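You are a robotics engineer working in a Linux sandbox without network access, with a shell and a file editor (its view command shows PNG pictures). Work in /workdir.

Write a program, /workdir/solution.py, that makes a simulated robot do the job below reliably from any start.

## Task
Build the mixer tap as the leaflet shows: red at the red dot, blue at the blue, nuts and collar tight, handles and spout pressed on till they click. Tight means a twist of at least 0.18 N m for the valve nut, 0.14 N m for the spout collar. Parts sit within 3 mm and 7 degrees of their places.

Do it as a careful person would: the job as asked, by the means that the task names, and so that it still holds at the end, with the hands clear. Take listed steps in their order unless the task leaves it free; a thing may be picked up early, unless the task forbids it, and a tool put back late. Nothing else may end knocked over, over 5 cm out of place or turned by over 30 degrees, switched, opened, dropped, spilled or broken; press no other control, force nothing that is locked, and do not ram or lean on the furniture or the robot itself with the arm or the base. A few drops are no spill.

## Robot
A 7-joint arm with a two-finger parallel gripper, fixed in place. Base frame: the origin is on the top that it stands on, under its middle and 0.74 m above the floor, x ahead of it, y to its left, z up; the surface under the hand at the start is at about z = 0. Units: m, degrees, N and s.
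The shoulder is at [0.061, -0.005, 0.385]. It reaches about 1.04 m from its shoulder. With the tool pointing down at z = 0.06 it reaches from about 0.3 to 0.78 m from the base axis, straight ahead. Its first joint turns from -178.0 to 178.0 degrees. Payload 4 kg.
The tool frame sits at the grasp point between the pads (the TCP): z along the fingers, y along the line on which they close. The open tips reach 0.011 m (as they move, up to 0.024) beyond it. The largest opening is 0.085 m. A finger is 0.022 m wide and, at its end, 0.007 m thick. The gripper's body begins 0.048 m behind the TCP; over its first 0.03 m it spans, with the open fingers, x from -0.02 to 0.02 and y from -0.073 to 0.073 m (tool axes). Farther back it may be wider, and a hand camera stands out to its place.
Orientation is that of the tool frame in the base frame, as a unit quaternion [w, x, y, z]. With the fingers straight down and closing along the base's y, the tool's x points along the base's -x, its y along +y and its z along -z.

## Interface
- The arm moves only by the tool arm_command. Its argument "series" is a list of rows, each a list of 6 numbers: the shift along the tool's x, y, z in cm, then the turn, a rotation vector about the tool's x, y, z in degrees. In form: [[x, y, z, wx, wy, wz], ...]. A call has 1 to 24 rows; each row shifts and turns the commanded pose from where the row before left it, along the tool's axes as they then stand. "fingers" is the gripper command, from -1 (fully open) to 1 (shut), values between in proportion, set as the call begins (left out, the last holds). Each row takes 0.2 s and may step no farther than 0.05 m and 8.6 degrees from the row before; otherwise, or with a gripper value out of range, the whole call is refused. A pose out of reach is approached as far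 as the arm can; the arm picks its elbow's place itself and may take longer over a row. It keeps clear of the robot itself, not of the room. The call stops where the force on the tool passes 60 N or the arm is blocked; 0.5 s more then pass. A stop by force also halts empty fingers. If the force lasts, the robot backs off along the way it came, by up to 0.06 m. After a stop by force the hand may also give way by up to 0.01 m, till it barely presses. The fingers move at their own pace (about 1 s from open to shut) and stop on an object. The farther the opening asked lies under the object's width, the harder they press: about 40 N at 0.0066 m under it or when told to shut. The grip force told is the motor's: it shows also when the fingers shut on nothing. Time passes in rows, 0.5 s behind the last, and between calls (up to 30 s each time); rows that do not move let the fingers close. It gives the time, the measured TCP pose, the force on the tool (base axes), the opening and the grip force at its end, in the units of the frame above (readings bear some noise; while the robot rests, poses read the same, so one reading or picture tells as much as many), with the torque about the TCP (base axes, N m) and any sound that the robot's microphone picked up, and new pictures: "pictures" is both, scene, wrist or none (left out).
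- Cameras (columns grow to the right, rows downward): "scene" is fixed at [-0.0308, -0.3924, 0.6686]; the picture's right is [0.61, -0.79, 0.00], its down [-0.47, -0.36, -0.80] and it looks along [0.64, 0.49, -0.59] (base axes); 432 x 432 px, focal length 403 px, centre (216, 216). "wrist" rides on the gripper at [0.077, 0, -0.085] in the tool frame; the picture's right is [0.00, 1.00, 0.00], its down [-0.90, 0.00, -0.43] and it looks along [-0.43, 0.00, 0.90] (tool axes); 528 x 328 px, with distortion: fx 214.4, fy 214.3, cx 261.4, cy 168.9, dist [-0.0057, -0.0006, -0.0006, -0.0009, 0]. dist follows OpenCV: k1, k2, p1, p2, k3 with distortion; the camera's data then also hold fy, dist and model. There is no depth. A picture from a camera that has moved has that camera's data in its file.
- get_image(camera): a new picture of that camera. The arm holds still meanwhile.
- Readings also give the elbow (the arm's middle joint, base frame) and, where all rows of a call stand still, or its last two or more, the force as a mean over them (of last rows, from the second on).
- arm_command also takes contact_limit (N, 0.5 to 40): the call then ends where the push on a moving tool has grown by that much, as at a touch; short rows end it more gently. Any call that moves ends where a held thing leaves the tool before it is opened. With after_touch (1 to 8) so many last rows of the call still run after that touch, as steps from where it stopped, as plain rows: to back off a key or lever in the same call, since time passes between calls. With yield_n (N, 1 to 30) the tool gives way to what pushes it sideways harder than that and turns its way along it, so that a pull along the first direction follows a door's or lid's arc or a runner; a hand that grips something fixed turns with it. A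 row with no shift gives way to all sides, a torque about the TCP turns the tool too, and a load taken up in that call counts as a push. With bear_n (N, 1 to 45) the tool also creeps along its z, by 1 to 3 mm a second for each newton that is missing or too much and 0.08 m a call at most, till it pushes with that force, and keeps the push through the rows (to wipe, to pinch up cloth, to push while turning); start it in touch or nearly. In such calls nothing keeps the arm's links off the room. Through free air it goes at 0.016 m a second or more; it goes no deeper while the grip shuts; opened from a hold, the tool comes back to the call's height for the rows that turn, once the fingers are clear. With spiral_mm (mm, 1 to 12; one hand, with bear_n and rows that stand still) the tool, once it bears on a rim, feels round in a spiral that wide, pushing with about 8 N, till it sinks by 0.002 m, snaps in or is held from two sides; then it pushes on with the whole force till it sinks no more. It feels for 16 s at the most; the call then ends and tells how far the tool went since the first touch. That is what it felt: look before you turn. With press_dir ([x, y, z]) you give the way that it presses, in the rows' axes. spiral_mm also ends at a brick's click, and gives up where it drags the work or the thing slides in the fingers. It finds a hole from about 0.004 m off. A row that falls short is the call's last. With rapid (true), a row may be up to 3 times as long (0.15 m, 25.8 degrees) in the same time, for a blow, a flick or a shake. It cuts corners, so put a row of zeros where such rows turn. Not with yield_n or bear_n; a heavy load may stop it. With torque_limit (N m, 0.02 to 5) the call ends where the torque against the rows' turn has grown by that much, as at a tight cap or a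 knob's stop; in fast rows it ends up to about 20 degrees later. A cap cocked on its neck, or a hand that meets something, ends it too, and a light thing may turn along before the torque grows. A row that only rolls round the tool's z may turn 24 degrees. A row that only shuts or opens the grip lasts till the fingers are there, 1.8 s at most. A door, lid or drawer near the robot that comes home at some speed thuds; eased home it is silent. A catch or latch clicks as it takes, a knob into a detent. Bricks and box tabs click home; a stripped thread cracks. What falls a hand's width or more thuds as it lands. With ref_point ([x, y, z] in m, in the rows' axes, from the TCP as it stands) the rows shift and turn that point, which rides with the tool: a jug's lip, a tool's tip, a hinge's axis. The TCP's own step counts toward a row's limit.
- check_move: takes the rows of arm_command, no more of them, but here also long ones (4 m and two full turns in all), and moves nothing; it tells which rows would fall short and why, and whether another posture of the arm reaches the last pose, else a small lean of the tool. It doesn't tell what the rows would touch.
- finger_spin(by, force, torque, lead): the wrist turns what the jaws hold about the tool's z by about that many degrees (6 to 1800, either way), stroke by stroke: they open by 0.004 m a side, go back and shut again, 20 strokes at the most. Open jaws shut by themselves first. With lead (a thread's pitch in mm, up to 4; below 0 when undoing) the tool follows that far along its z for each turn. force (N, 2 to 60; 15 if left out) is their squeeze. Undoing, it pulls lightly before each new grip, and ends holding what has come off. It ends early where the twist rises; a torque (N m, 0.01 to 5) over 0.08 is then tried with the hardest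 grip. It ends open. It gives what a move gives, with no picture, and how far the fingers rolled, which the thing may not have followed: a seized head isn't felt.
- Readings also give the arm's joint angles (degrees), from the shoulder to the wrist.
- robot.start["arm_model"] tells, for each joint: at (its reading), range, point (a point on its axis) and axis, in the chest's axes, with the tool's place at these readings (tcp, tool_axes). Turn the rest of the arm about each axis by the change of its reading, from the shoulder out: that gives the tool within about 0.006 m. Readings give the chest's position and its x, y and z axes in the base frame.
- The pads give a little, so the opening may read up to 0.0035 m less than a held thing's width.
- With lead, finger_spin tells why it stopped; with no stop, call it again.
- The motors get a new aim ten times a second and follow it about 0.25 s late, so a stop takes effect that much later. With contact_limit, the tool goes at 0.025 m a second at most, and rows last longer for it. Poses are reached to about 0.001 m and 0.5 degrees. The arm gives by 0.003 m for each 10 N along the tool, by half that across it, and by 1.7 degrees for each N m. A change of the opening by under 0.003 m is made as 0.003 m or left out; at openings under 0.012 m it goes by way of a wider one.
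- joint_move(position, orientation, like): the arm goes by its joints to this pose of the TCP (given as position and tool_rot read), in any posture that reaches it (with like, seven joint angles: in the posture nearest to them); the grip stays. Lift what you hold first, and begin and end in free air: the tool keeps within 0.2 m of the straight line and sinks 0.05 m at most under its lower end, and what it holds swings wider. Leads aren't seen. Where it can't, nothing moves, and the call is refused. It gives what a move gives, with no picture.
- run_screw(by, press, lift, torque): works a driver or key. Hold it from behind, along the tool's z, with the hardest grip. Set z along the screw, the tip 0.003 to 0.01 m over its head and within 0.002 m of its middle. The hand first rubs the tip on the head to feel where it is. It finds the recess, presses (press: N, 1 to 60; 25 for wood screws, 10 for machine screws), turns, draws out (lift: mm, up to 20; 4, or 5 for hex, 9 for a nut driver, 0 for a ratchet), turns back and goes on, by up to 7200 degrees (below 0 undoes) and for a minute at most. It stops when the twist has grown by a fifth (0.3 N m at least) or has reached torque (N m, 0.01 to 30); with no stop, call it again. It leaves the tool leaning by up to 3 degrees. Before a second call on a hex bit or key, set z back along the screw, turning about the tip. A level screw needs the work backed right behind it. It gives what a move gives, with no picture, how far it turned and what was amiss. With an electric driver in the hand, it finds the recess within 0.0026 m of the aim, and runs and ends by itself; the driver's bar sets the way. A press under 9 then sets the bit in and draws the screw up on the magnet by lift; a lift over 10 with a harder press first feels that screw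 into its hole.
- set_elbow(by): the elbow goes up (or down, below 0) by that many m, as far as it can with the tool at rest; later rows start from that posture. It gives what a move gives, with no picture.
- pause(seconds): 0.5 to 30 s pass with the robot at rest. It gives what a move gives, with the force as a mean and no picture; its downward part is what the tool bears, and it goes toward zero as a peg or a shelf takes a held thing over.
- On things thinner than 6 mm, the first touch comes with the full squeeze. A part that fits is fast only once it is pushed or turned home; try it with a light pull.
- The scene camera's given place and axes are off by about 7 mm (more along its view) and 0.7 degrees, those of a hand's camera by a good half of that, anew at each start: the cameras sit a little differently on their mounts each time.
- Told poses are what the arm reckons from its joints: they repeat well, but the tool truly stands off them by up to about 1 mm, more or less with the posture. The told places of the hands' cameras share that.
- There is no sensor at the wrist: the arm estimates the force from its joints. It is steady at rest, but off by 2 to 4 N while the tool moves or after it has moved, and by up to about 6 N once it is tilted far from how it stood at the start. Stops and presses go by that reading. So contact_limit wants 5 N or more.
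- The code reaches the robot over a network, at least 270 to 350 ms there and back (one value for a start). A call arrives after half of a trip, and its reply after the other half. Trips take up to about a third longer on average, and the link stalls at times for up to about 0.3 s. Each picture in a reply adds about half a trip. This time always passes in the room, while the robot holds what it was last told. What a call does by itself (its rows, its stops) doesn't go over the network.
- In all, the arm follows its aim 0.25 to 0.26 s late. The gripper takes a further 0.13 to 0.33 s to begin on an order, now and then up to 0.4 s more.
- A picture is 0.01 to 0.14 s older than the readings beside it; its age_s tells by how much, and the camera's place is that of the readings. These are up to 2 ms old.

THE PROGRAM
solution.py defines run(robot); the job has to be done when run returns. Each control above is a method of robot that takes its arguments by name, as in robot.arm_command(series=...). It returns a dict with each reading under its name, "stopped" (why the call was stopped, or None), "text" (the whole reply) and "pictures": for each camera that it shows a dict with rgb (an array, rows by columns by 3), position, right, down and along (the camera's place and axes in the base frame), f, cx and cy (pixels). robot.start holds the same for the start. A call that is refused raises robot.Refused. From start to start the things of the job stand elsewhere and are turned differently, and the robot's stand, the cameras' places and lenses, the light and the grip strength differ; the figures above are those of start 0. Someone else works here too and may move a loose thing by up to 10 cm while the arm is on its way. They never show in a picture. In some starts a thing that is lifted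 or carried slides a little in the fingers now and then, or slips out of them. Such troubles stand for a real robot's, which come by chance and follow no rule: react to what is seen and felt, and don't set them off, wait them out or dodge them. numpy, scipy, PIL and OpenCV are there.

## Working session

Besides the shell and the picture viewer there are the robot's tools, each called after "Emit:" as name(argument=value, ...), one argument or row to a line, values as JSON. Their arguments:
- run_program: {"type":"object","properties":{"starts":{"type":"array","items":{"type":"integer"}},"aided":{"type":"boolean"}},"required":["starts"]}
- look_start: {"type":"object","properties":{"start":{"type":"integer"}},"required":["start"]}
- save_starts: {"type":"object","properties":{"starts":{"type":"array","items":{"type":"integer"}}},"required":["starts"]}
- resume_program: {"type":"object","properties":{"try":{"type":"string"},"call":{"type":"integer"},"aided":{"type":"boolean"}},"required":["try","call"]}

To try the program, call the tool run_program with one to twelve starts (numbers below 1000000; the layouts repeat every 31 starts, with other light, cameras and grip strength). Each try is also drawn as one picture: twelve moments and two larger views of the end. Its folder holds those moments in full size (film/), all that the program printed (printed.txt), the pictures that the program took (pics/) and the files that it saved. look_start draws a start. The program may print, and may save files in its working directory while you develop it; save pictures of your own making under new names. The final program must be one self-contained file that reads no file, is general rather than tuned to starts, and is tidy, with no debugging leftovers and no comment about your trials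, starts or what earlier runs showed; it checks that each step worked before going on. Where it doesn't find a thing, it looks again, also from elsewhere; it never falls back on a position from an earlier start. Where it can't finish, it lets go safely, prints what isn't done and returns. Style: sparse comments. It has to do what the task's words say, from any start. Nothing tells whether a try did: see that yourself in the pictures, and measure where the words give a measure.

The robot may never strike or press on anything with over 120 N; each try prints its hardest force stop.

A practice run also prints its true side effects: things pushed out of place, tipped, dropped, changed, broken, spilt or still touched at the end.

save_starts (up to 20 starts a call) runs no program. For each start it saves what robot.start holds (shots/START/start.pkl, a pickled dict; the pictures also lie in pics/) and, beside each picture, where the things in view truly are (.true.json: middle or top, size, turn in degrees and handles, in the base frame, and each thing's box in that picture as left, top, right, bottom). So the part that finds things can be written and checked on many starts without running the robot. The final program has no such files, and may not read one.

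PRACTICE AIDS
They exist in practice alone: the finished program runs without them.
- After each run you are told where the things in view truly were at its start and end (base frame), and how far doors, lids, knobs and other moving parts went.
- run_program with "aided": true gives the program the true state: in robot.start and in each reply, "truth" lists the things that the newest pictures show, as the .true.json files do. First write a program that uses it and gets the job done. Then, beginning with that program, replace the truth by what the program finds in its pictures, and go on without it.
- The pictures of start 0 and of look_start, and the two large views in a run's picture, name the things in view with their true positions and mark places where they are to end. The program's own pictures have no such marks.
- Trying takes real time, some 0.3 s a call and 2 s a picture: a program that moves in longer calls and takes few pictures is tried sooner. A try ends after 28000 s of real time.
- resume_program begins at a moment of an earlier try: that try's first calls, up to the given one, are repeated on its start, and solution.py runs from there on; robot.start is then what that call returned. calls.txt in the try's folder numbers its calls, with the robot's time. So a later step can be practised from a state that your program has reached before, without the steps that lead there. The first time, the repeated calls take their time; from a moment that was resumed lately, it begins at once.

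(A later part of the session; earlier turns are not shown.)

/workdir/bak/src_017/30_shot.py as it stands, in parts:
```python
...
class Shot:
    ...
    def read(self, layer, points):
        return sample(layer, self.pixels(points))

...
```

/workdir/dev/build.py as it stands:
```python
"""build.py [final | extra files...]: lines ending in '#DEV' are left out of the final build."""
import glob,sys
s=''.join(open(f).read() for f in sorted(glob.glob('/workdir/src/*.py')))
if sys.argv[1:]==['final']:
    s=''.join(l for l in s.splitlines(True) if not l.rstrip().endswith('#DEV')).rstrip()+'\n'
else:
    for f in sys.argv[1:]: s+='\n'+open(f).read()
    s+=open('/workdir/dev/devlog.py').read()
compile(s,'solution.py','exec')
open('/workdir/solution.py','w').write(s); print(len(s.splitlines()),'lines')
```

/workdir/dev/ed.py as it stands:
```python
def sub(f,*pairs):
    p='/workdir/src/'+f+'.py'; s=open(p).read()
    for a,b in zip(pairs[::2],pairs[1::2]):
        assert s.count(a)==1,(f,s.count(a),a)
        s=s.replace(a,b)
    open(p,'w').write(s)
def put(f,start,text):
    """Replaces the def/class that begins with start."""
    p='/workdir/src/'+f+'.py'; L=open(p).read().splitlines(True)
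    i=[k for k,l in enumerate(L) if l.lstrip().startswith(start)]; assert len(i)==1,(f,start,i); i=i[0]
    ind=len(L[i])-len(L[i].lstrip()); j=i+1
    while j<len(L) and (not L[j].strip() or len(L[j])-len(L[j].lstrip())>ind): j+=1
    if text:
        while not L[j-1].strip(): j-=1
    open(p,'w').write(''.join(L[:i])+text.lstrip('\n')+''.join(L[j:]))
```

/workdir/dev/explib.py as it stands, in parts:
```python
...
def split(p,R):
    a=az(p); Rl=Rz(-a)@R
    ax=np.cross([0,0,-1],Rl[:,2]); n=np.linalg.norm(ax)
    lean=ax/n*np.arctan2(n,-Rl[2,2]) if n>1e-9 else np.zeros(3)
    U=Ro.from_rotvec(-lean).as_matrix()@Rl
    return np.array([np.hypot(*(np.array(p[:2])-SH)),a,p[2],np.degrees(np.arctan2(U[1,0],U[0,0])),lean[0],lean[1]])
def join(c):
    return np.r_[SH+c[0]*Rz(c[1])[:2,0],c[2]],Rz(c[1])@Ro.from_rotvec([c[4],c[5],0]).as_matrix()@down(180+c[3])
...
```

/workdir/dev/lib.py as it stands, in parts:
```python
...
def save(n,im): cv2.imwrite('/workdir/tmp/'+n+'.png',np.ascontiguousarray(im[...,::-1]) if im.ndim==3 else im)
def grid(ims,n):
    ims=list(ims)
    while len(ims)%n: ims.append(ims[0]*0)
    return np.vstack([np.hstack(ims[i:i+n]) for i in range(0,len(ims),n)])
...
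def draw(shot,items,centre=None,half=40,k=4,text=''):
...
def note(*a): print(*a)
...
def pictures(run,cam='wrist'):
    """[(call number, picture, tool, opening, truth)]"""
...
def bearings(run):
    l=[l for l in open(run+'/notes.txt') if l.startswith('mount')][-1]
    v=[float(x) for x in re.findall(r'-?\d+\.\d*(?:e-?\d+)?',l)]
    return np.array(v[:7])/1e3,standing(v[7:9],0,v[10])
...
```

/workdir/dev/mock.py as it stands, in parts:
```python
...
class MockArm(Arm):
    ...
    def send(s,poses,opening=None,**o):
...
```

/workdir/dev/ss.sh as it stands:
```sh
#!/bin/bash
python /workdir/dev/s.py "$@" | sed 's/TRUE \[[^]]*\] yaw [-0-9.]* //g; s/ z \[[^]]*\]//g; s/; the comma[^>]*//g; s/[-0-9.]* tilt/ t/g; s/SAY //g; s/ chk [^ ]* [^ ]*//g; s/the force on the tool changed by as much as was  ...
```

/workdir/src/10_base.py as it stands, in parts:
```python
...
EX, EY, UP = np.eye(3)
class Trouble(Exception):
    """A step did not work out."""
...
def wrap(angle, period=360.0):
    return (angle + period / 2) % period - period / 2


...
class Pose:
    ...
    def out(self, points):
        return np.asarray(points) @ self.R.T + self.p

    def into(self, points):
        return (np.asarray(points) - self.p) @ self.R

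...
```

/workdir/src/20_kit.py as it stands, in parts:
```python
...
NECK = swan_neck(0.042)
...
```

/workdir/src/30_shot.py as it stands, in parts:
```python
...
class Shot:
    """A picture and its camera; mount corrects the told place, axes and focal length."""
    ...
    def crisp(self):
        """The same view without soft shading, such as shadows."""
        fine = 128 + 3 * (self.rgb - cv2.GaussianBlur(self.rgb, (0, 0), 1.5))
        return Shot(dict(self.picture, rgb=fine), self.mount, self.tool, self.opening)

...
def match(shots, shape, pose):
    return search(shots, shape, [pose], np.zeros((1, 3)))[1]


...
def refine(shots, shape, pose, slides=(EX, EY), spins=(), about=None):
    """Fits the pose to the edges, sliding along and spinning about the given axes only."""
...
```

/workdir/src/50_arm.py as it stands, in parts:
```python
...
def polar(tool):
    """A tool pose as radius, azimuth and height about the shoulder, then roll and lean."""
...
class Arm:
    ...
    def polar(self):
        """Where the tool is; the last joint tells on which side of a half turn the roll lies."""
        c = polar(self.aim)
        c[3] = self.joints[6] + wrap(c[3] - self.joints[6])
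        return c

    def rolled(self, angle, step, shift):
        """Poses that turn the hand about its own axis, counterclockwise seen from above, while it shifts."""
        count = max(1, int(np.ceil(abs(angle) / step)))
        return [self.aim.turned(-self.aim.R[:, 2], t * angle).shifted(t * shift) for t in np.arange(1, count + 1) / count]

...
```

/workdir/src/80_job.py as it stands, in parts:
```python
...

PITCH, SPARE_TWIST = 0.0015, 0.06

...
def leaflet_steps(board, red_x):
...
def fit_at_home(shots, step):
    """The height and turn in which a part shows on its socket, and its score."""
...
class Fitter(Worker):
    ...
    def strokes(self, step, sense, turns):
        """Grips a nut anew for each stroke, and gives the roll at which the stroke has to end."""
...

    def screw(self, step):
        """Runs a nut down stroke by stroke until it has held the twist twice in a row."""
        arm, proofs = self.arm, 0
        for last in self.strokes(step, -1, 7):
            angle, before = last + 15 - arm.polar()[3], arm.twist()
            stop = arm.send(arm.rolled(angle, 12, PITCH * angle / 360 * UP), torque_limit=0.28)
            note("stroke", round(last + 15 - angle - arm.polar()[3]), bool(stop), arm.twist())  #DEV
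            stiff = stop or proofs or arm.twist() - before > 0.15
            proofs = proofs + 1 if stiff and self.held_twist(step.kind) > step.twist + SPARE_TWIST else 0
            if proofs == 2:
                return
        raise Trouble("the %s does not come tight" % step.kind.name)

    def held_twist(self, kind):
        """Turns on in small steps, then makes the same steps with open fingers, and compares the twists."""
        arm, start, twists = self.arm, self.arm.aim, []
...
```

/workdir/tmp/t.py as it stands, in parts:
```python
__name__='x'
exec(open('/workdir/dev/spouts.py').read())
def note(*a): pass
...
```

Emit:
resume_program(
  try="025_start21",
  call=559,
  aided=true,
)

```text
start 21: the program ran to its end; ended at 1207 s after 113 calls; force stops 0; side effects: none; picture: runs/035_start21/film.png
truly, at the start (base frame, m): seat seal middle [0.536, 0.589, 0.007], turned -3.0 degrees; red cartridge middle [0.332, 0.02, 0.027], turned -11.0 degrees; valve shroud middle [0.419, 0.309, 0.014], turned 113.0 degrees; seat seal middle [0.298, 0.267, 0.007], turned -83.0 degrees; blue cartridge middle [0.381, 0.233, 0.027], turned -65.0 degrees; valve shroud middle [0.223, 0.128, 0.014], turned -80.0 degrees; spout bush middle [0.642, 0.328, 0.014], turned -137.0 degrees; valve nut middle [0.463, 0.49, 0.007], turned 47.0 degrees; red tap handle middle [0.702, 0.274, 0.014], turned -175.0 degrees; valve nut middle [0.351, -0.12, 0.007], turned -135.0 degrees; blue tap handle middle [0.49, -0.053, 0.014], turned 34.0 degrees; spout collar middle [0.62, 0.196, 0.007], turned 100.0 degrees; swan spout middle [0.542, 0.117, 0.089], turned 143.0 degrees
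truly, at the end (base frame, m): valve shroud middle [0.527, 0.272, 0.074], turned 89.0 degrees; valve shroud middle [0.421, 0.166, 0.074], turned -95.0 degrees; red tap handle middle [0.527, 0.272, 0.104], turned 136.0 degrees; blue tap handle middle [0.421, 0.166, 0.104], turned -45.0 degrees; spout collar middle [0.474, 0.219, 0.071], turned 104.0 degrees; swan spout middle [0.441, 0.251, 0.129], turned -134.0 degrees; spout block middle [0.512, 0.077, 0.024], turned -130.0 degrees; leaflet middle [0.755, 0.073, 0.133], turned -138.0 degrees
Trying the spout again: stopped in row 5: the held thing left the tool; the commanded pose is now the measured one.
```

```bash
cd /workdir && grep -v "get_i" runs/035*/notes.txt | cut -c1-200 | grep -v "fingers=-1.0" | tail -90
```

```text
STEP spout 0
leaflet [0.69   0.1446 0.    ] 0.8604212884738405
block [0.5107 0.078  0.    ] 0.6350022483782733
spout [0.51   0.0779 0.006 ] 84.60907336994497 0.11205257002309787
lying spout [0.4406 0.0542 0.0078] [0.5043 0.8635 0.    ] [ 0.8632 -0.5042  0.0262] 0.5111986112901955
SAY get at
  #25 check series=11  every row is in reach
plan cost 1.4 gap 14.0 [  0.5203  18.8796   0.0267 -40.1643   0.      -0.    ] [0.   0.   0.06]
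  #26 arm_c series=8 fingers=0.012 1028.9 [0.5526,0.1688,0.0863] [-1.1,1.8,-0.4] 0.0427 0.0 tz -0.02 j[27,52,14,91,-18,39,-26] 
sight spout [0.4392 0.0556 0.0078] [-1.4091  1.3511  0.    ] -32 0.41 TRUE [0.521, 0.101] yaw -40.0 tilt 90 z [-0.003, 0.022]
  #28 arm_c series=2 1031.6 [0.5542,0.166,0.0864] [-0.4,2.9,0.4] 0.0427 0.0 tz -0.06 j[27,52,14,92,-18,38,-26] 
  #29 arm_c series=4 contact=8 1035.1 [0.5535,0.1666,0.0261] [-0.6,-0.4,1.6] 0.0427 0.1 tz -0.11 j[26,59,12,91,-20,32,-26] 
  #30 arm_c series=1 fingers=0.906 1036.9 [0.5532,0.1666,0.0263] [-1.2,-0.2,1.8] 0.0175 43.2 tz -0.18 j[26,59,12,91,-20,32,-26] 
in hand [-61.6985  81.3702  18.1321] 0.0175
  #32 arm_c series=12 1040.8 [0.554,0.1668,0.0859] [0.8,-0.1,-1.9] 0.0175 43.9 tz -0.18 j[27,52,14,91,-18,39,-27] 
  #33 check series=18  every row is in reach
plan cost 1.7 gap 14.0 [ 0.4463 54.1302  0.029  87.8634 -0.0815  0.069 ] [0.   0.   0.06]
  #34 arm_c series=24 1047.8 [0.3478,0.3507,0.1789] [0.9,0.4,-0.1] 0.0175 43.8 tz -0.08 j[36,38,-22,102,20,43,57] 
  #35 arm_c series=8 1049.5 [0.3215,0.3619,0.1498] [0.4,1.9,0.7] 0.0032 0.2 tz 0.01 j[38,42,-25,105,26,39,64] heard: thud, thud | stopped in row 5: the held thing left the tool; the commanded pose is 
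TROUBLE stopped in row 5: the held thing left the tool; the commanded pose is now the measured one
  #38 arm_c series=4 1052.3 [0.3214,0.3618,0.1498] [0.4,2.0,0.6] 0.0032 0.0 tz 0.0 j[38,42,-25,105,26,39,64] 
leaflet [0.6913 0.1436 0.    ] 0.8478915685336621
block [0.5116 0.0781 0.    ] 0.594519013950117
spout [0.5106 0.0775 0.006 ] 38.878234700852374 0.1410777006359733
lying spout [0.2983 0.1425 0.0079] [0.1324 0.9912 0.    ] [-0.9909  0.1323  0.0262] 0.5191629135678241
  #63 set_e by=0.3 1102.4 [0.6105,0.3834,0.3102] [-1.1,0.8,-3.7] 0.0851 0.0 tz -0.11 j[43,59,34,30,-29,95,-131] out of reach, approached as far as the arm can: row 1
  #64 check series=14  every row is in reach
plan cost 4.2 gap 14.0 [  0.335   41.9429   0.0274  40.4498 -29.1951  34.2439] [0.   0.   0.06]
  #65 arm_c series=24 fingers=0.012 1110.2 [0.3087,0.2249,0.0872] [-1.0,-0.4,-0.2] 0.042 0.1 tz -0.05 j[55,62,-5,89,22,73,8] 
sight spout [0.2951 0.1416 0.0079] [-3.1796 -0.8382  0.    ] 173 0.41 TRUE [0.258, 0.23] yaw 2.0 tilt 90 z [-0.003, 0.022]
  #67 arm_c series=2 1112.2 [0.3059,0.2237,0.0872] [-1.9,-0.2,0.0] 0.042 0.0 tz -0.1 j[55,62,-5,90,22,72,8] 
  #68 arm_c series=4 contact=8 1115.6 [0.306,0.2227,0.0279] [-1.0,-0.7,-0.2] 0.042 0.0 tz -0.01 j[55,69,-4,87,23,68,7] 
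  #69 arm_c series=1 fingers=0.906 1117.3 [0.306,0.2229,0.0278] [-0.9,-0.5,-0.2] 0.0161 43.9 tz -0.02 j[55,69,-4,87,23,68,7] 
in hand [-44.1135  -0.1337  71.9514] 0.0161
  #71 arm_c series=10 1120.7 [0.3061,0.2224,0.0874] [-1.8,0.5,0.0] 0.0161 43.5 tz -0.06 j[55,62,-5,90,22,72,8] 
  #72 check series=18  every row is in reach
plan cost 1.6 gap 14.0 [ 0.4574  7.343   0.0821 89.8826 45.0455 -0.4651] [0.   0.   0.06]
  #73 arm_c series=24 1128.0 [0.5022,0.0767,0.2901] [-1.6,2.5,-0.5] 0.0161 43.6 tz -0.12 j[-29,40,-25,90,-23,69,114] 
  #74 arm_c series=9 1130.6 [0.5135,0.059,0.1552] [0.1,2.3,-0.9] 0.0161 44.1 tz 0.12 j[-34,56,-25,94,-25,54,131] 
  #75 arm_c series=3 1132.1 [0.5136,0.0579,0.1574] [-1.2,1.3,0.3] 0.0161 43.5 tz 0.03 j[-34,56,-26,94,-25,54,131] 
  #76 arm_c series=3 1133.5 [0.5138,0.058,0.1549] [1.3,2.2,-0.4] 0.0161 43.5 tz 0.45 j[-34,57,-26,94,-25,54,131] 
  #77 arm_c series=24 contact=5 1136.6 [0.5141,0.0584,0.1279] [0.1,3.1,2.1] 0.0161 43.6 tz 0.29 j[-34,60,-26,93,-24,52,133] stopped in row 11: the force on the tool changed by as much as was asked; th
lowered 45.9 [ 0.2918 -0.3946] aimed [0. 0.] True
  #78 arm_c series=3 1138.1 [0.5139,0.0575,0.1307] [1.1,4.6,0.0] 0.0161 43.6 tz 0.28 j[-34,60,-26,93,-24,52,132] 
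  #79 arm_c series=19 contact=5 1139.6 [0.5138,0.0575,0.1278] [-1.2,4.2,0.9] 0.0161 44.0 tz 0.15 j[-34,60,-26,93,-24,52,132] stopped in row 3: the force on the tool changed by as much as was asked; th
lowered 45.8 [-0.7185 -0.0724] aimed [-0.8  0.2] True
  #80 arm_c series=3 1141.1 [0.5129,0.058,0.1306] [1.1,2.3,0.8] 0.0161 43.5 tz 0.22 j[-34,60,-26,94,-24,52,132] 
  #81 arm_c series=19 contact=5 1145.5 [0.5128,0.0583,0.088] [-0.2,3.5,1.8] 0.0161 43.6 tz 0.18 j[-34,65,-26,93,-23,49,134] stopped in row 18: the force on the tool changed by as much as was asked; th
lowered 6.0 [0.3584 0.9076] aimed [0.2 1. ] True
  #82 arm_c series=1 fingers=0.012 1147.1 [0.5128,0.0583,0.0879] [0.0,3.3,1.3] 0.0416 0.0 tz 0.19 j[-34,65,-26,93,-23,49,134] 
  #83 arm_c series=5 1149.0 [0.5194,0.0016,0.1445] [0.0,1.9,0.2] 0.0416 0.1 tz -0.05 j[-39,60,-25,88,-21,60,132] 
  #84 check series=13  every row is in reach
plan cost 1.1 gap 14.0 [ 0.4583  9.8129  0.1282 -1.2588  0.     -0.    ] [0.   0.   0.06]
  #85 arm_c series=12 fingers=0.012 1152.9 [0.5111,0.0787,0.2225] [0.0,1.3,1.3] 0.0416 0.1 tz 0.23 j[3,33,-10,99,7,49,82] 
sight spout [0.5118 0.0783 0.006 ] [0.2097 0.1461 0.    ] -171 0.46 TRUE [0.465, 0.071] yaw -81.0 tilt 1 z [0.006, 0.172]
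  #87 arm_c series=12 1156.8 [0.5116,0.0777,0.1884] [0.1,1.4,-0.5] 0.0416 0.0 tz 0.01 j[20,36,15,102,-13,44,11] 
  #88 arm_c series=4 contact=8 1160.3 [0.5124,0.0784,0.1285] [-1.0,-1.3,-0.8] 0.0416 0.1 tz -0.06 j[18,42,13,104,-14,36,11] 
  #89 arm_c series=1 fingers=0.906 1162.1 [0.5124,0.0785,0.1288] [-1.2,-1.0,-0.5] 0.0161 43.3 tz -0.06 j[18,42,13,104,-14,35,11] 
in hand [ -0.5427  -0.2526 122.9936] 0.0161
  #91 arm_c series=11 1166.5 [0.5127,0.0783,0.1876] [-1.0,2.1,-0.6] 0.0161 44.4 tz -0.09 j[20,36,15,102,-12,44,9] 
  #92 check series=16  every row is in reach
plan cost 1.5 gap 14.0 [  0.4688  27.8127   0.17   -72.8777  -0.0853   0.4117] [0.   0.   0.06]
  #93 arm_c series=13 1170.7 [0.4742,0.2183,0.2313] [1.6,1.4,0.8] 0.0161 43.4 tz -0.1 j[47,35,30,97,-20,54,-54] 
  #94 arm_c series=3 1172.2 [0.4749,0.2185,0.2285] [-0.5,0.1,0.7] 0.0161 44.0 tz -0.13 j[47,35,30,97,-21,54,-54] 
  #95 arm_c series=22 contact=5 1177.7 [0.4751,0.2184,0.1688] [1.3,1.9,0.4] 0.0161 43.7 tz -0.09 j[44,40,26,100,-24,45,-51] stopped in row 22: the force on the tool changed by as much as was asked; th
lowered -1.2 [0.0735 0.5175] aimed [0. 0.] True
  #96 arm_c series=1 fingers=0.012 1179.4 [0.4739,0.2176,0.1687] [-1.2,-0.7,-0.7] 0.042 0.0 tz -0.14 j[44,40,26,101,-24,45,-51] 
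  #97 arm_c series=4 1181.0 [0.4745,0.2181,0.2391] [-1.7,-0.3,-0.8] 0.042 0.1 tz -0.08 j[47,34,29,97,-20,55,-55] 
SAY yaw -2.0 0.75 .253] yaw -134.0 til
  #99 arm_c series=4 1183.6 [0.4753,0.2184,0.1686] [-0.2,3.3,1.7] 0.042 0.0 tz 0.08 j[44,40,26,101,-23,44,-52] 
  #100 arm_c series=1 fingers=0.906 1185.3 [0.4753,0.2185,0.1688] [0.0,3.3,1.8] 0.0161 44.2 tz 0.08 j[44,40,26,101,-23,44,-52] 
  #101 arm_c series=2 1186.5 [0.4753,0.2184,0.1688] [-0.4,0.8,1.9] 0.0161 43.8 tz 0.09 j[45,40,26,101,-24,45,-53] 
  #102 arm_c series=1 fingers=0.012 1188.2 [0.4753,0.2184,0.1688] [-0.3,0.9,1.8] 0.042 0.1 tz 0.07 j[45,40,26,101,-24,45,-53] 
  #103 arm_c series=4 1189.9 [0.4742,0.2186,0.2392] [-0.6,0.6,-0.2] 0.042 0.0 tz -0.2 j[47,34,29,97,-19,54,-57] 
SAY yaw 0.2 0.76 .254] yaw -135.0 til
  #105 arm_c series=4 1192.4 [0.4755,0.2183,0.1685] [-0.5,2.3,0.0] 0.042 0.0 tz 0.02 j[44,40,26,101,-24,44,-54] 
  #106 arm_c series=1 fingers=0.906 1194.3 [0.4755,0.2183,0.1687] [-0.5,2.1,0.2] 0.0161 43.8 tz -0.01 j[44,40,26,101,-24,44,-54] 
  #107 arm_c series=8 bear_n=15 press_d=[-0.0007923636949359548, -0.0018368431109879514, 0.9999979990815783] 1196.8 [0.478,0.2145,0.1671] [1.0,-5.9,13.6] 0.0161 43.0 tz 0.17 j[43,40,25,101,-24,44,-53]
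click at 15
  #108 arm_c series=1 fingers=0.012 1198.8 [0.478,0.2144,0.167] [1.0,2.4,-1.7] 0.042 0.1 tz 0.07 j[43,40,25,101,-24,44,-53] 
  #109 arm_c series=4 1200.5 [0.4748,0.2186,0.2428] [-0.9,0.1,-1.3] 0.042 0.0 tz -0.22 j[46,33,29,97,-19,55,-57] 
  #111 arm_c series=12 1204.4 [0.4786,0.2155,0.2607] [0.5,1.2,-0.7] 0.042 0.1 tz -0.12 j[30,30,4,95,-3,55,18] 
check spout dz -1.0 0.57/0.8 TRUE [0.441, 0.251] yaw -134.0 tilt 0 z [0.047, 0.211]
  #113 arm_c series=2 1206.7 [0.4777,0.2154,0.3096] [-0.5,0.1,-0.9] 0.042 0.2 tz -0.09 j[31,26,6,90,-3,63,18] 
cpu 19
```

View /workdir/runs/035_start21/film.png

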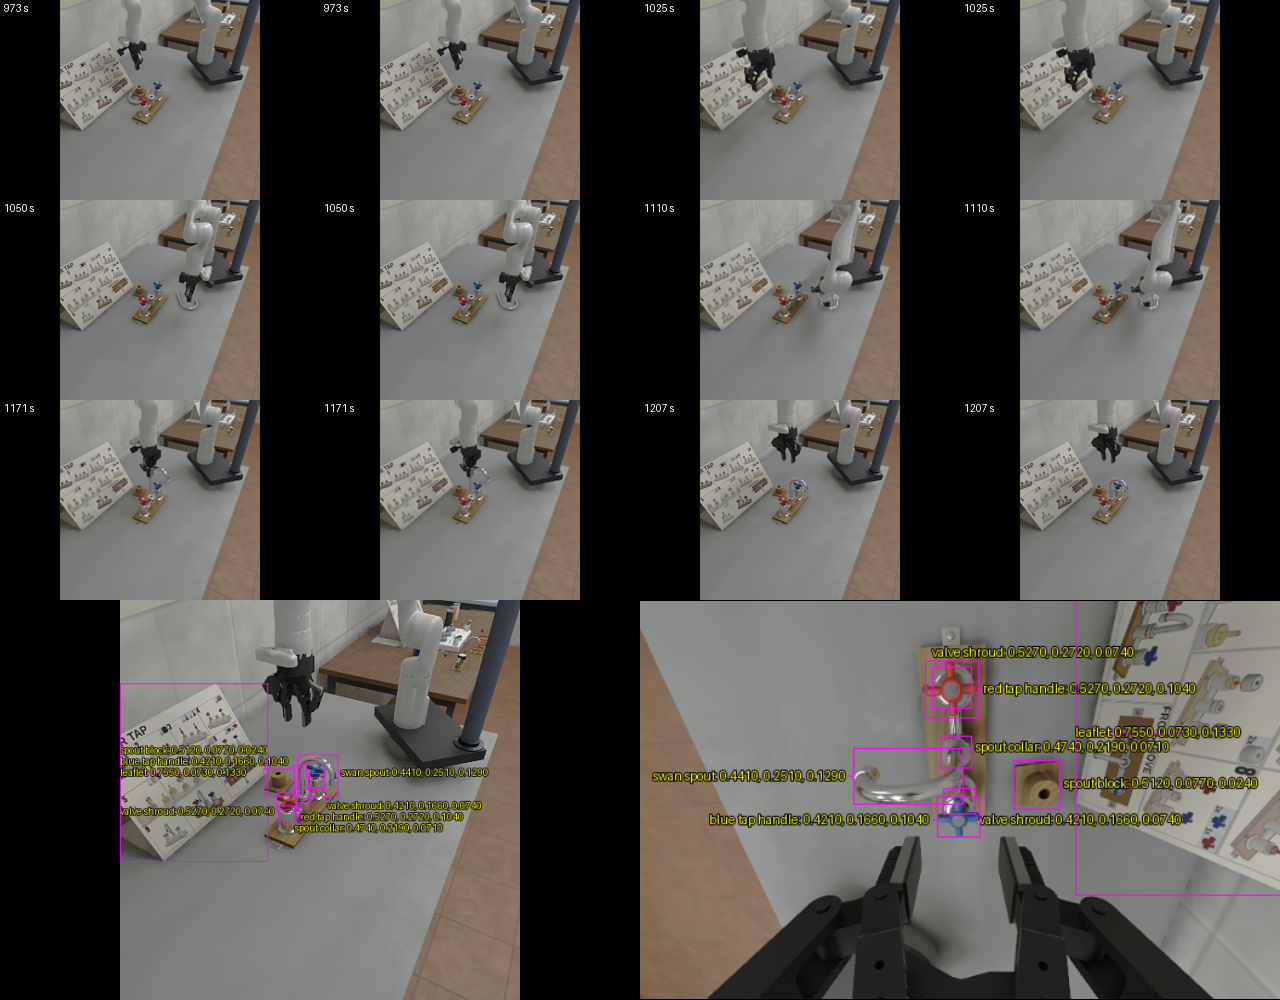

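```bash
cd /workdir && cp -r src bak/src_036 && python dev/build.py
```

```text
1788 lines
```

Emit:
run_program(
  starts=[14,29,44,61,43,84],
  aided=true,
)

```text
start 14: the program ran to its end; ended at 1035 s after 552 calls; force stops 0; side effects: none; picture: runs/036_start14/film.png
truly, at the start (base frame, m): seat seal middle [0.273, 0.281, 0.007], turned -127.0 degrees; red cartridge middle [0.782, 0.134, 0.027], turned 20.0 degrees; valve shroud middle [0.294, -0.013, 0.014], turned -161.0 degrees; seat seal middle [0.664, 0.184, 0.007], turned 133.0 degrees; blue cartridge middle [0.495, 0.145, 0.027], turned -59.0 degrees; valve shroud middle [0.574, 0.121, 0.014], turned 88.0 degrees; spout bush middle [0.144, 0.277, 0.014], turned 69.0 degrees; valve nut middle [0.219, 0.066, 0.007], turned -114.0 degrees; red tap handle middle [0.389, 0.383, 0.014], turned -169.0 degrees; valve nut middle [0.661, -0.018, 0.007], turned 84.0 degrees; blue tap handle middle [0.748, 0.214, 0.014], turned 101.0 degrees; spout collar middle [0.444, 0.297, 0.007], turned 169.0 degrees; swan spout middle [0.525, 0.356, 0.089], turned -91.0 degrees
truly, at the end (base frame, m): valve shroud middle [0.536, 0.23, 0.074], turned -137.0 degrees; valve shroud middle [0.385, 0.23, 0.074], turned 118.0 degrees; red tap handle middle [0.385, 0.23, 0.104], turned 180.0 degrees; blue tap handle middle [0.535, 0.23, 0.104], turned 90.0 degrees; spout collar middle [0.46, 0.23, 0.071], turned -71.0 degrees; swan spout middle [0.461, 0.184, 0.129], turned 1.0 degrees; spout block middle [0.572, 0.354, 0.024], turned -3.0 degrees; leaflet middle [0.453, 0.544, 0.133], turned -1.0 degrees
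The tap is built.

start 29: the program ran to its end; ended at 990 s after 572 calls; force stops 0; side effects: none; picture: runs/036_start29/film.png
truly, at the start (base frame, m): seat seal middle [0.533, 0.015, 0.007], turned 147.0 degrees; red cartridge middle [0.564, 0.137, 0.027], turned 40.0 degrees; valve shroud middle [0.191, 0.173, 0.014], turned -135.0 degrees; seat seal middle [0.532, 0.231, 0.007], turned -134.0 degrees; blue cartridge middle [0.299, 0.055, 0.027], turned -106.0 degrees; valve shroud middle [0.66, 0.527, 0.014], turned 132.0 degrees; spout bush middle [0.626, 0.32, 0.014], turned -92.0 degrees; valve nut middle [0.396, -0.046, 0.007], turned -90.0 degrees; red tap handle middle [0.255, 0.23, 0.014], turned 144.0 degrees; valve nut middle [0.58, 0.498, 0.007], turned -142.0 degrees; blue tap handle middle [0.555, 0.569, 0.014], turned -44.0 degrees; spout collar middle [0.327, 0.294, 0.007], turned 49.0 degrees; swan spout middle [0.381, 0.391, 0.089], turned -66.0 degrees; leaflet middle [0.214, 0.461, 0.133], turned 44.0 degrees; spout block middle [0.424, 0.41, 0.024], turned 24.0 degrees
truly, at the end (base frame, m): valve shroud middle [0.393, 0.223, 0.074], turned -139.0 degrees; valve shroud middle [0.499, 0.329, 0.074], turned 107.0 degrees; red tap handle middle [0.392, 0.223, 0.104], turned 45.0 degrees; blue tap handle middle [0.499, 0.328, 0.104], turned -135.0 degrees; spout collar middle [0.445, 0.276, 0.071], turned -45.0 degrees; swan spout middle [0.478, 0.244, 0.129], turned 45.0 degrees; spout block middle [0.425, 0.409, 0.024], turned 23.0 degrees; leaflet middle [0.214, 0.461, 0.133], turned 44.0 degrees
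The tap is built.

start 44: the program ran to its end; ended at 1056 s after 539 calls; force stops 0; side effects: none; picture: runs/036_start44/film.png
truly, at the start (base frame, m): seat seal middle [0.401, 0.642, 0.007], turned -148.0 degrees; red cartridge middle [-0.074, 0.289, 0.027], turned -103.0 degrees; valve shroud middle [0.131, 0.568, 0.014], turned 54.0 degrees; seat seal middle [0.384, 0.487, 0.007], turned -47.0 degrees; blue cartridge middle [0.493, 0.622, 0.027], turned -142.0 degrees; valve shroud middle [0.049, 0.528, 0.014], turned -138.0 degrees; spout bush middle [0.272, 0.592, 0.014], turned -120.0 degrees; valve nut middle [0.206, 0.751, 0.007], turned 71.0 degrees; red tap handle middle [0.457, 0.532, 0.014], turned 180.0 degrees; valve nut middle [0.08, 0.437, 0.007], turned 10.0 degrees; blue tap handle middle [0.099, 0.343, 0.014], turned -32.0 degrees; spout collar middle [0.292, 0.39, 0.007], turned -140.0 degrees; swan spout middle [0.248, 0.353, 0.089], turned 130.0 degrees; leaflet middle [0.433, 0.247, 0.133], turned -134.0 degrees; spout block middle [0.212, 0.322, 0.024], turned -140.0 degrees
truly, at the end (base frame, m): valve shroud middle [0.315, 0.556, 0.074], turned 39.0 degrees; valve shroud middle [0.208, 0.45, 0.074], turned -153.0 degrees; red tap handle middle [0.315, 0.555, 0.104], turned -136.0 degrees; blue tap handle middle [0.209, 0.449, 0.104], turned -45.0 degrees; spout collar middle [0.262, 0.502, 0.071], turned -156.0 degrees; swan spout middle [0.229, 0.533, 0.129], turned -133.0 degrees; spout block middle [0.213, 0.323, 0.024], turned -142.0 degrees; leaflet middle [0.433, 0.247, 0.133], turned -134.0 degrees
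Trying the seal again: the seal is not where it was.
The tap is built.

start 61: the program ran to its end; ended at 1065 s after 560 calls; force stops 0; side effects: none; picture: runs/036_start61/film.png
truly, at the start (base frame, m): seat seal middle [0.485, 0.151, 0.007], turned 123.0 degrees; red cartridge middle [0.521, 0.253, 0.027], turned -93.0 degrees; valve shroud middle [0.208, -0.035, 0.014], turned 56.0 degrees; seat seal middle [0.638, 0.185, 0.007], turned -9.0 degrees; blue cartridge middle [0.434, 0.11, 0.027], turned -118.0 degrees; valve shroud middle [0.575, 0.354, 0.014], turned -78.0 degrees; spout bush middle [0.449, 0.015, 0.014], turned 172.0 degrees; valve nut middle [0.421, -0.101, 0.007], turned -35.0 degrees; red tap handle middle [0.244, 0.055, 0.014], turned 70.0 degrees; valve nut middle [0.686, 0.467, 0.007], turned -90.0 degrees; blue tap handle middle [0.413, 0.415, 0.014], turned -4.0 degrees; spout collar middle [0.168, 0.265, 0.007], turned 25.0 degrees; swan spout middle [0.221, 0.289, 0.089], turned -65.0 degrees
truly, at the end (base frame, m): valve shroud middle [0.428, 0.258, 0.074], turned 101.0 degrees; valve shroud middle [0.323, 0.152, 0.074], turned -83.0 degrees; red tap handle middle [0.322, 0.153, 0.104], turned 45.0 degrees; blue tap handle middle [0.428, 0.258, 0.104], turned -45.0 degrees; spout collar middle [0.375, 0.205, 0.071], turned -129.0 degrees; swan spout middle [0.408, 0.174, 0.129], turned 48.0 degrees; spout block middle [0.264, 0.308, 0.024], turned 21.0 degrees; leaflet middle [0.143, 0.44, 0.133], turned 45.0 degrees
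Trying the nut again: stopped in row 4: the held thing left the tool; the commanded pose is now the measured one.
The tap is built.

start 43: the program ran to its end; ended at 1151 s after 614 calls; force stops 0; side effects: none; picture: runs/036_start43/film.png
truly, at the start (base frame, m): seat seal middle [0.331, 0.377, 0.007], turned -132.0 degrees; red cartridge middle [0.687, 0.236, 0.027], turned -37.0 degrees; valve shroud middle [0.206, 0.046, 0.014], turned -162.0 degrees; seat seal middle [0.6, 0.622, 0.007], turned 33.0 degrees; blue cartridge middle [0.448, 0.1, 0.027], turned 144.0 degrees; valve shroud middle [0.649, 0.503, 0.014], turned -94.0 degrees; spout bush middle [0.585, 0.244, 0.014], turned -175.0 degrees; valve nut middle [0.327, 0.107, 0.007], turned 24.0 degrees; red tap handle middle [0.24, 0.147, 0.014], turned 117.0 degrees; valve nut middle [0.638, 0.379, 0.007], turned 138.0 degrees; blue tap handle middle [0.533, 0.549, 0.014], turned 74.0 degrees; spout collar middle [0.311, 0.269, 0.007], turned 174.0 degrees; swan spout middle [0.422, 0.383, 0.089], turned -20.0 degrees; spout block middle [0.438, 0.427, 0.024], turned 70.0 degrees
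truly, at the end (base frame, m): valve shroud middle [0.499, 0.329, 0.074], turned -146.0 degrees; valve shroud middle [0.393, 0.223, 0.074], turned -109.0 degrees; red tap handle middle [0.392, 0.222, 0.104], turned 45.0 degrees; blue tap handle middle [0.499, 0.328, 0.104], turned 46.0 degrees; spout collar middle [0.445, 0.276, 0.071], turned -152.0 degrees; swan spout middle [0.478, 0.244, 0.129], turned 46.0 degrees; spout block middle [0.439, 0.427, 0.024], turned 69.0 degrees; leaflet middle [0.264, 0.531, 0.133], turned 42.0 degrees
Trying the nut again: the fingers did not get the nut.
The tap is built.

start 84: the program ran to its end; ended at 1078 s after 619 calls; force stops 0; side effects: none; picture: runs/036_start84/film.png
truly, at the start (base frame, m): seat seal middle [0.527, 0.288, 0.007], turned 13.0 degrees; red cartridge middle [0.912, 0.235, 0.027], turned 19.0 degrees; valve shroud middle [0.21, 0.277, 0.014], turned -22.0 degrees; seat seal middle [0.478, 0.309, 0.007], turned 169.0 degrees; blue cartridge middle [0.499, 0.135, 0.027], turned 123.0 degrees; valve shroud middle [0.729, 0.048, 0.014], turned -43.0 degrees; spout bush middle [0.52, 0.077, 0.014], turned -70.0 degrees; valve nut middle [0.26, 0.038, 0.007], turned -118.0 degrees; red tap handle middle [0.351, 0.244, 0.014], turned -94.0 degrees; valve nut middle [0.824, 0.258, 0.007], turned -14.0 degrees; blue tap handle middle [0.748, 0.205, 0.014], turned -84.0 degrees; spout collar middle [0.621, 0.338, 0.007], turned 12.0 degrees; swan spout middle [0.678, 0.35, 0.089], turned -78.0 degrees
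truly, at the end (base frame, m): valve shroud middle [0.635, 0.23, 0.074], turned -62.0 degrees; valve shroud middle [0.486, 0.23, 0.074], turned -13.0 degrees; red tap handle middle [0.485, 0.23, 0.104], turned -90.0 degrees; blue tap handle middle [0.634, 0.229, 0.104], turned -88.0 degrees; spout collar middle [0.56, 0.23, 0.071], turned 131.0 degrees; swan spout middle [0.561, 0.184, 0.129], turned 1.0 degrees; spout block middle [0.723, 0.359, 0.024], turned 9.0 degrees; leaflet middle [0.582, 0.542, 0.133], turned -7.0 degrees
The tap is built.
```

```bash
cd /workdir && bash dev/ss.sh 036_start14 036_start29 036_start44 036_start61 036_start43 036_start84 | cut -c1-190
```

```text
== 036_start14
seal: T L0.2
seal: T L-0.7
red cart: T hold(0.23,0.49@0) T hold(0.34,0.39@0) L-1.1
blue car: T L-0.7
nut: T T hold(0.32,0.56@0) T L0.7ssssss(.37)s(.43)
nut: T L0.6ssssss(.19)s(.45)s(.66)
bush: T T L-0.3
collar: <swing -10.0 0.013 0.000 0.000 lean 0> T T L1.1sss(-.02)ssss(.29)s(.56)
shroud: T L0.0
shroud: T T L0.1
red hand: T L0.4 click25
blue han: T L0.2 click35
spout: T L-0.9 <yaw -2.8 0.69 , 0.181] yaw 2.0 til> <yaw 0.1 0.66 , 0.181] yaw 1.0 til> click25 <cpu 75>
== 036_start29
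seal: T L0.2
seal: T L-0.1
red cart: T L-0.8
blue car: T L-0.8
nut: T L0.1sss(-.04)ssss(.01)s(-.05)s(.57)s(.34)
nut: T L0.5ssss(-.00)sss(.30)s(.68)
bush: T L-0.6
collar: T L0.7s(.19)ssssss(.03)s(.37)s(.20)
shroud: T T L-0.3
shroud: T T L-0.2
red hand: T L0.2 click35
blue han: T T L-0.2 click25
spout: T L-0.8 <yaw 0.9 0.72  0.241] yaw 45.0 til> click25 <cpu 64>
== 036_start44
seal: <the seal is not where it was> <close 0 8] yaw  t 0> T L0.6
seal: T L0.5
red cart: T L-0.7
blue car: T hold(0.27,0.48@0) T L-0.3
nut: T L0.4ssssss(.65)s(.51)
nut: T T L0.9ssssss(.15)s(.52)s(.58)
bush: plan5.4/5.7 T T L-0.3
collar: <swing -60.0 0.072 0.000 0.000 lean 0> T T L0.7ssssss(.37)s(.44)
shroud: T L0.3
shroud: T L0.1
red hand: T L-0.0 click15
blue han: T L0.2 click25
spout: T L-0.8 <yaw -1.2 0.40 .536] yaw -133.0 til> click15 <cpu 97>
== 036_start61
seal: T L-0.2
seal: T L0.5
red cart: T L-0.6
blue car: T L-0.5
nut: T L0.4ssssss(.46)s(.38)
nut: T T <stopped in row 4: the held thing left the tool> <close 0 ] yaw  t 0> T L0.5ssssss(.10)s(.37)s(.51)
bush: T L9.6 L0.1
collar: <swing -60.0 0.072 0.000 0.000 lean 0> T plan5.9/7.8 T T L1.6ssssss(.69)s(.35)
shroud: T L0.6
shroud: plan3.2 T T L0.0
red hand: T T L-0.1 click15
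blue han: T L-0.1 click35
spout: T L-0.7 <yaw -1.8 0.38  0.172] yaw 48.0 til> <yaw -1.4 0.35  0.171] yaw 47.0 til> click25 <cpu 93>
== 036_start43
seal: T L0.8
seal: plan3.1 T T L4.4 L5.7 L-0.2
red cart: T L-0.2
blue car: T L-0.1
nut: T L0.7s(.06)sssss(.33)s(.44)
nut: <swing -20.0 0.013 0.000 0.000 lean 0> T <the fingers did not get the nut> <close 0 8] yaw  t 0> T L0.7sss(.07)s(.11)ssss(.61)s(.38)
bush: T L0.0
collar: T L1.2s(.06)ssss(.10)ssss(.32)s(.33)
shroud: T T L-0.2
shroud: plan3.2 T T L0.2
red hand: T T L-0.1 click25
blue han: T L0.7 click35
spout: T L-0.6 <yaw -1.6 0.79  0.242] yaw 46.0 til> <yaw -0.2 0.80  0.242] yaw 45.0 til> click25 <cpu 91>
== 036_start84
seal: plan6.3/2.7 T L4.7 L-0.5
seal: T L0.4
red cart: plan3.6 T T L-0.2
blue car: T L-0.0
nut: T T L0.9ss(.20)ss(.18)sss(.29)s(.57)
nut: T T L0.6ssssss(.26)s(.17)sss(.57)s(.46)
bush: T L0.1
collar: <swing -50.0 0.072 0.004 0.000 lean 30> T T L0.9ssss(.08)s(-.08)sss(.17)s(.71)s(.41)
shroud: T L-0.0
shroud: T L0.2
red hand: T L0.4 click25
blue han: T L0.5 click45
spout: plan4.1 T L26.4 L28.9 L26.6 L26.7 L28.9 L-1.0 <yaw -2.8 0.51 , 0.181] yaw 4.0 til> <yaw 1.5 0.50 , 0.181] yaw 0.0 til> <yaw 1.2 0.51 , 0.181] yaw 1.0 til> click15 <cpu 65>
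```

```bash
cd /workdir && grep -E "^(STEP (nut|collar)|stroke|twist|check (nut|collar))" runs/036_start84/notes.txt | cut -c1-150; grep -A200 "STEP collar" runs/036_start29/notes.txt | grep -E "^(stroke|twist|check collar)" | cut -c1-150;  bash dev/ss.sh 025_start21 025_start23 025_start46 025_start48 025_start53 025_start58 | grep -E "^(nut|collar)" | sed 's/.*L[-0-9.]*//'; cat dev/lib.py
```

```text
STEP nut 0
stroke 185 False -0.11
stroke 185 False 0.04
twist 0.20 [0.07, 0.01, -0.01, 0.02, 0.01, 0.24, 0.25, 0.19, 0.03, 0.2]
stroke 185 False 0.01
stroke 92 True 0.06
twist 0.18 [0.07, -0.05, 0.05, 0.08, 0.0, 0.11, 0.22, 0.15, 0.16, 0.1]
stroke 185 False -0.13
stroke 185 False -0.25
stroke 29 True -0.07
twist 0.29 [0.13, 0.08, 0.19, 0.18, 0.35, 0.09, 0.09, 0.04, 0.16, 0.14]
stroke 24 True -0.75
twist 0.57 [0.18, 0.37, 0.62, 0.47, 0.41, 0.17, 0.1, 0.15, 0.17, 0.21]
check nut dz -0.2 0.74/0.0 TRUE [0.485, 0.23] yaw -4.0 tilt 0 z [0.064, 0.078]
STEP nut 0
stroke 125 False -0.1
stroke 125 False -0.12
stroke 125 False -0.07
stroke 125 False -0.11
stroke 125 False 0.01
stroke 12 True 0.04
twist 0.26 [0.15, 0.09, 0.08, 0.13, 0.0, 0.17, 0.17, 0.12, 0.18, 0.22]
stroke 125 False 0.08
twist 0.17 [0.13, 0.09, -0.01, -0.06, -0.09, 0.22, 0.2, 0.15, 0.1, 0.12]
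stroke 125 False -0.22
stroke 125 False -0.08
stroke 62 True -0.64
twist 0.57 [0.17, 0.36, 0.45, 0.3, 0.28, 0.22, 0.3, 0.26, 0.32, 0.21]
stroke 5 True -0.42
twist 0.46 [0.42, 0.59, 0.41, 0.31, 0.22, -0.05, 0.1, 0.12, 0.1, 0.07]
check nut dz -0.2 0.68/0.0 TRUE [0.635, 0.23] yaw -139.0 tilt 0 z [0.064, 0.078]
STEP collar 0
stroke 185 False -0.18
stroke 185 False -0.22
stroke 185 False -0.06
stroke 43 True 0.03
twist 0.08 [0.04, 0.04, -0.03, -0.09, -0.1, 0.07, 0.02, 0.07, 0.21, 0.16]
stroke 69 True -0.06
twist -0.08 [-0.03, -0.08, -0.2, -0.23, -0.25, 0.12, -0.05, -0.01, 0.14, 0.21]
stroke 185 False -0.16
stroke 185 False 0.09
stroke 15 True -0.51
twist 0.17 [-0.06, 0.04, 0.32, 0.16, 0.21, -0.01, -0.03, 0.05, 0.06, 0.09]
stroke 10 True -0.17
twist 0.71 [0.71, 0.69, 0.63, 0.42, 0.41, 0.18, 0.14, 0.17, 0.09, 0.13]
stroke 11 True -0.24
twist 0.41 [0.22, 0.24, 0.22, 0.38, 0.29, 0.1, 0.07, 0.19, 0.15, 0.19]
check collar dz -0.5 0.63/0.0 TRUE [0.56, 0.23] yaw 131.0 tilt 0 z [0.064, 0.078]
stroke 30 True -0.07
twist 0.19 [-0.26, 0.01, -0.22, -0.17, -0.23, 0.42, 0.31, 0.4, 0.42, 0.27]
stroke 185 False -0.28
stroke 185 False -0.4
stroke 185 False -0.36
stroke 185 False -0.22
stroke 185 False -0.18
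stroke 36 True -0.43
twist 0.03 [-0.23, -0.34, -0.17, -0.26, -0.31, 0.29, 0.16, 0.43, 0.25, 0.31]
stroke 66 True -0.42
twist 0.37 [-0.19, 0.02, 0.11, 0.16, 0.48, 0.01, 0.34, 0.33, 0.35, 0.22]
stroke 1 True -0.55
twist 0.20 [0.04, 0.09, -0.13, -0.21, 0.18, 0.15, 0.17, 0.17, 0.31, 0.24]
check collar dz -1.6 0.54/0.0 TRUE [0.445, 0.276] yaw -45.0 tilt 0 z [0.064, 0.078]
sssss(.05)ss(.39)s(.16)s(.53)s(.48)
ss(.18)ssss(.36)s(.17)s(.43)s(.53)
sss(.11)sss(.20)s(.45)s(.50)
sss(.01)sss(.22)s(.65)s(.61)
s(-.07)ssss(.08)sss(.31)s(.67)
ssssss(.24)s(.24)
ssssss(.17)s(.57)s(.58)
ss(.01)ssss(.15)s(.59)s(.57)
ssssss(.47)s(.39)
ssssss(.69)s(.54)
sssss(.10)s(.40)s(.51)
ssssss(.65)s(.71)
sss(.09)sss(.23)s(.57)s(.53)
sssssssss(.58)s(.58)
ssssss(.58)s(.29)
s(.13)s(-.04)ssss(.51)s(.51)
sss(.07)sssssss(.52)s(.64)
sssss(.07)sss(.18)s(.13)ss(.57)s(.36)
import glob,sys,pickle,json,time
for _f in sorted(glob.glob('/workdir/src/*.py')): exec(compile(open(_f).read(),_f,'exec'))
np.set_printoptions(precision=4,suppress=True,linewidth=200)
def save(n,im): cv2.imwrite('/workdir/tmp/'+n+'.png',np.ascontiguousarray(im[...,::-1]) if im.ndim==3 else im)
def grid(ims,n):
    ims=list(ims)
    while len(ims)%n: ims.append(ims[0]*0)
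    return np.vstack([np.hstack(ims[i:i+n]) for i in range(0,len(ims),n)])
def toolpose(p,q): return Pose(p,Rotation.from_quat([q[1],q[2],q[3],q[0]]).as_matrix())
def draw(shot,items,centre=None,half=40,k=4,text=''):
    im=shot.picture['rgb']
    if centre is None: o=np.zeros(2);size=(int(im.shape[1]*k),int(im.shape[0]*k))
    else: o=np.rint(shot.pixels(centre))-half;size=(int(2*half*k),)*2
    out=cv2.warpAffine(im,np.array([[k,0,-o[0]*k],[0,k,-o[1]*k]],float),size,flags=cv2.INTER_CUBIC)
    for shape,pose in items:
        P,T=shape.outline(pose.into(shot.eye.p),max(1.5,5/k)*shot.pixel_size(pose.p)); P=pose.out(P)
        for (u,v),s in zip((shot.pixels(P)-o)*k,shot.sees(P)):
            if s: cv2.circle(out,(int(round(u*4)),int(round(v*4))),2,(0,255,0),-1,cv2.LINE_AA,2)
    cv2.putText(out,text,(2,12),0,0.42,(255,255,0))
    return out
def note(*a): print(*a)
def records(run):
    out=[]
    with open(run+'/log.pkl','rb') as f:
        while True:
            try: out.append(pickle.load(f))
            except EOFError: return out
def pictures(run,cam='wrist'):
    """[(call number, picture, tool, opening, truth)]"""
    out=[]
    for n,name,kw,d in records(run):
        if 'position' in d and name!='check_move': tool,w=toolpose(d['position'],d['tool_rot']),d['width']
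        if cam in d['pictures']:
            p=d['pictures'][cam]
            if 'rgb' in p: im=cv2.imdecode(p['rgb'],1)
            else:
                f=[f for f in glob.glob(f'{run}/pics/*_{cam}.json') if np.allclose(json.load(open(f))['position'],p['position'],atol=1e-4)]
                if not f: continue
                im=np.ascontiguousarray(cv2.imread(f[0][:-4]+'png')[...,::-1])
            out.append((n,dict(p,rgb=im),tool,w,d.get('truth')))
    return out
import re
def bearings(run):
    l=[l for l in open(run+'/notes.txt') if l.startswith('mount')][-1]
    v=[float(x) for x in re.findall(r'-?\d+\.\d*(?:e-?\d+)?',l)]
    return np.array(v[:7])/1e3,standing(v[7:9],0,v[10])
def rounds(run):
    """Lists of overview shots: [(first call, shots, truth)]"""
    run='/workdir/runs/'+run; mount,board=bearings(run); out=[]; cur=[]
    for n,p,t,w,tr in pictures(run)+[(0,0,Pose(),0,0)]:
        if abs(t.p[2]-0.31)<0.004 and w>0.08: cur.append((n,p,t,w,tr))
        else: cur=[]
        if len(cur)==12: out.append(cur); cur=[]
    return mount,board,out
```

```bash
cd /workdir && cat > tmp/e.py <<'EOF'
import sys; sys.path.insert(0,'/workdir/dev')
from ed import *
put('80_job','def screw','''
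    def screw(self, step):
        """Runs a nut down stroke by stroke. As the readings are noisy, it has to hold the twist several times."""
        arm, proofs = self.arm, []
        for last in self.strokes(step, -1, 8):
            angle, before = last + 15 - arm.polar()[3], arm.twist()
            stop = arm.send(arm.rolled(angle, 12, PITCH * angle / 360 * UP), torque_limit=0.28)
            note("stroke", round(last + 15 - angle - arm.polar()[3]), bool(stop), arm.twist())  #DEV
            if stop or proofs or arm.twist() - before > 0.15:
                twist = self.held_twist(step.kind)
                proofs = proofs + [twist] if twist > step.twist else []
            if len(proofs) > 3 or (len(proofs) > 1 and np.mean(proofs) > step.twist + SPARE_TWIST):
                return
        raise Trouble("the %s does not come tight" % step.kind.name)
''')
sub('80_job','PITCH, SPARE_TWIST = 0.0015, 0.06','PITCH, SPARE_TWIST = 0.0015, 0.2')
EOF
python tmp/e.py
cat > tmp/yaw.py <<'EOF'
exec(open('/workdir/dev/lib.py').read())
ims=[]
for run in ['036_start14','036_start29','036_start44','036_start61','036_start43','036_start84']:
    r='/workdir/runs/'+run; mount,board=bearings(r)
    L=open(r+'/notes.txt').read().splitlines()
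    ns=[int(L[i-1].split()[0][1:]) for i,l in enumerate(L) if l.startswith('SAY yaw')]
    step=leaflet_steps(board,0.075)[-1]
    for n,p,t,w,tr in pictures(r):
        if n in ns:
            s=Shot(p,mount,t,w); T=[x for x in tr if 'swan' in x['name']][0]
            o=[]
            for sh in (s,s.crisp()):
                pose,sc=fit_at_home([sh],step); o.append('%.1f %.2f'%(wrap(pose.yaw-step.place.yaw),sc))
                q=refine([sh],NECK,pose,(UP,),(UP,EX,EY),pose.p+0.015*UP); o.append('tilt: %.1f %.2f t%.1f'%(wrap(q.yaw-step.place.yaw),match([sh],NECK,q),q.tilt))
            print(run,n,'true',round(wrap(T['yaw']-board.yaw),1),T['tilt'],board.into(T['centre'])[:2]*1e3,'|',' | '.join(o))
            if n==ns[0]: ims.append(draw(s,[(NECK,pose)],pose.out([0.04,0,0.13]),110,2,run))
save('a',grid(ims,3))
EOF
python tmp/yaw.py
```

```text
036_start14 535 true 2.2 3 [  1.2612 -48.3961] | 2.8 0.69 | tilt: 2.2 0.79 t7.2 | 2.7 0.62 | tilt: 2.1 0.76 t8.0
036_start14 542 true 1.2 3 [  0.2612 -48.3994] | -0.1 0.66 | tilt: 0.2 0.74 t7.3 | -0.2 0.57 | tilt: 0.2 0.73 t7.0
036_start29 562 true -0.1 3 [ -0.6853 -48.719 ] | -1.0 0.70 | tilt: -0.0 0.76 t7.8 | -0.6 0.58 | tilt: 0.6 0.74 t8.0
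036_start44 530 true 2.0 3 [  0.2847 -48.9318] | 1.2 0.40 | tilt: 1.8 0.42 t1.5 | 0.3 0.36 | tilt: 0.9 0.39 t0.2
036_start61 544 true 2.9 3 [  2.1654 -48.3706] | 1.8 0.38 | tilt: 2.0 0.47 t1.3 | 2.1 0.35 | tilt: 1.9 0.44 t1.6
036_start61 550 true 1.9 3 [  1.4569 -49.0762] | 1.4 0.36 | tilt: 2.1 0.46 t0.7 | 0.2 0.38 | tilt: -0.0 0.44 t1.3
036_start43 596 true 0.9 3 [ -0.2849 -48.4364] | 1.7 0.79 | tilt: 0.5 0.77 t7.5 | 1.7 0.75 | tilt: 0.9 0.78 t8.6
036_start43 604 true -0.1 3 [ -0.991  -47.7283] | 0.2 0.80 | tilt: 0.4 0.80 t8.6 | 0.1 0.70 | tilt: 0.3 0.80 t9.1
036_start84 598 true 4.1 3 [  2.983 -48.895] | 2.8 0.51 | tilt: 3.0 0.53 t0.3 | 2.8 0.59 | tilt: 2.4 0.64 t1.9
036_start84 604 true 0.1 3 [ -0.017  -48.9001] | -1.5 0.50 | tilt: -0.7 0.49 t0.5 | -1.5 0.57 | tilt: -0.2 0.59 t0.4
036_start84 610 true 1.1 3 [ -0.017  -48.9001] | -1.1 0.51 | tilt: -3.1 0.61 t4.4 | -1.2 0.60 | tilt: 0.4 0.73 t0.8
```

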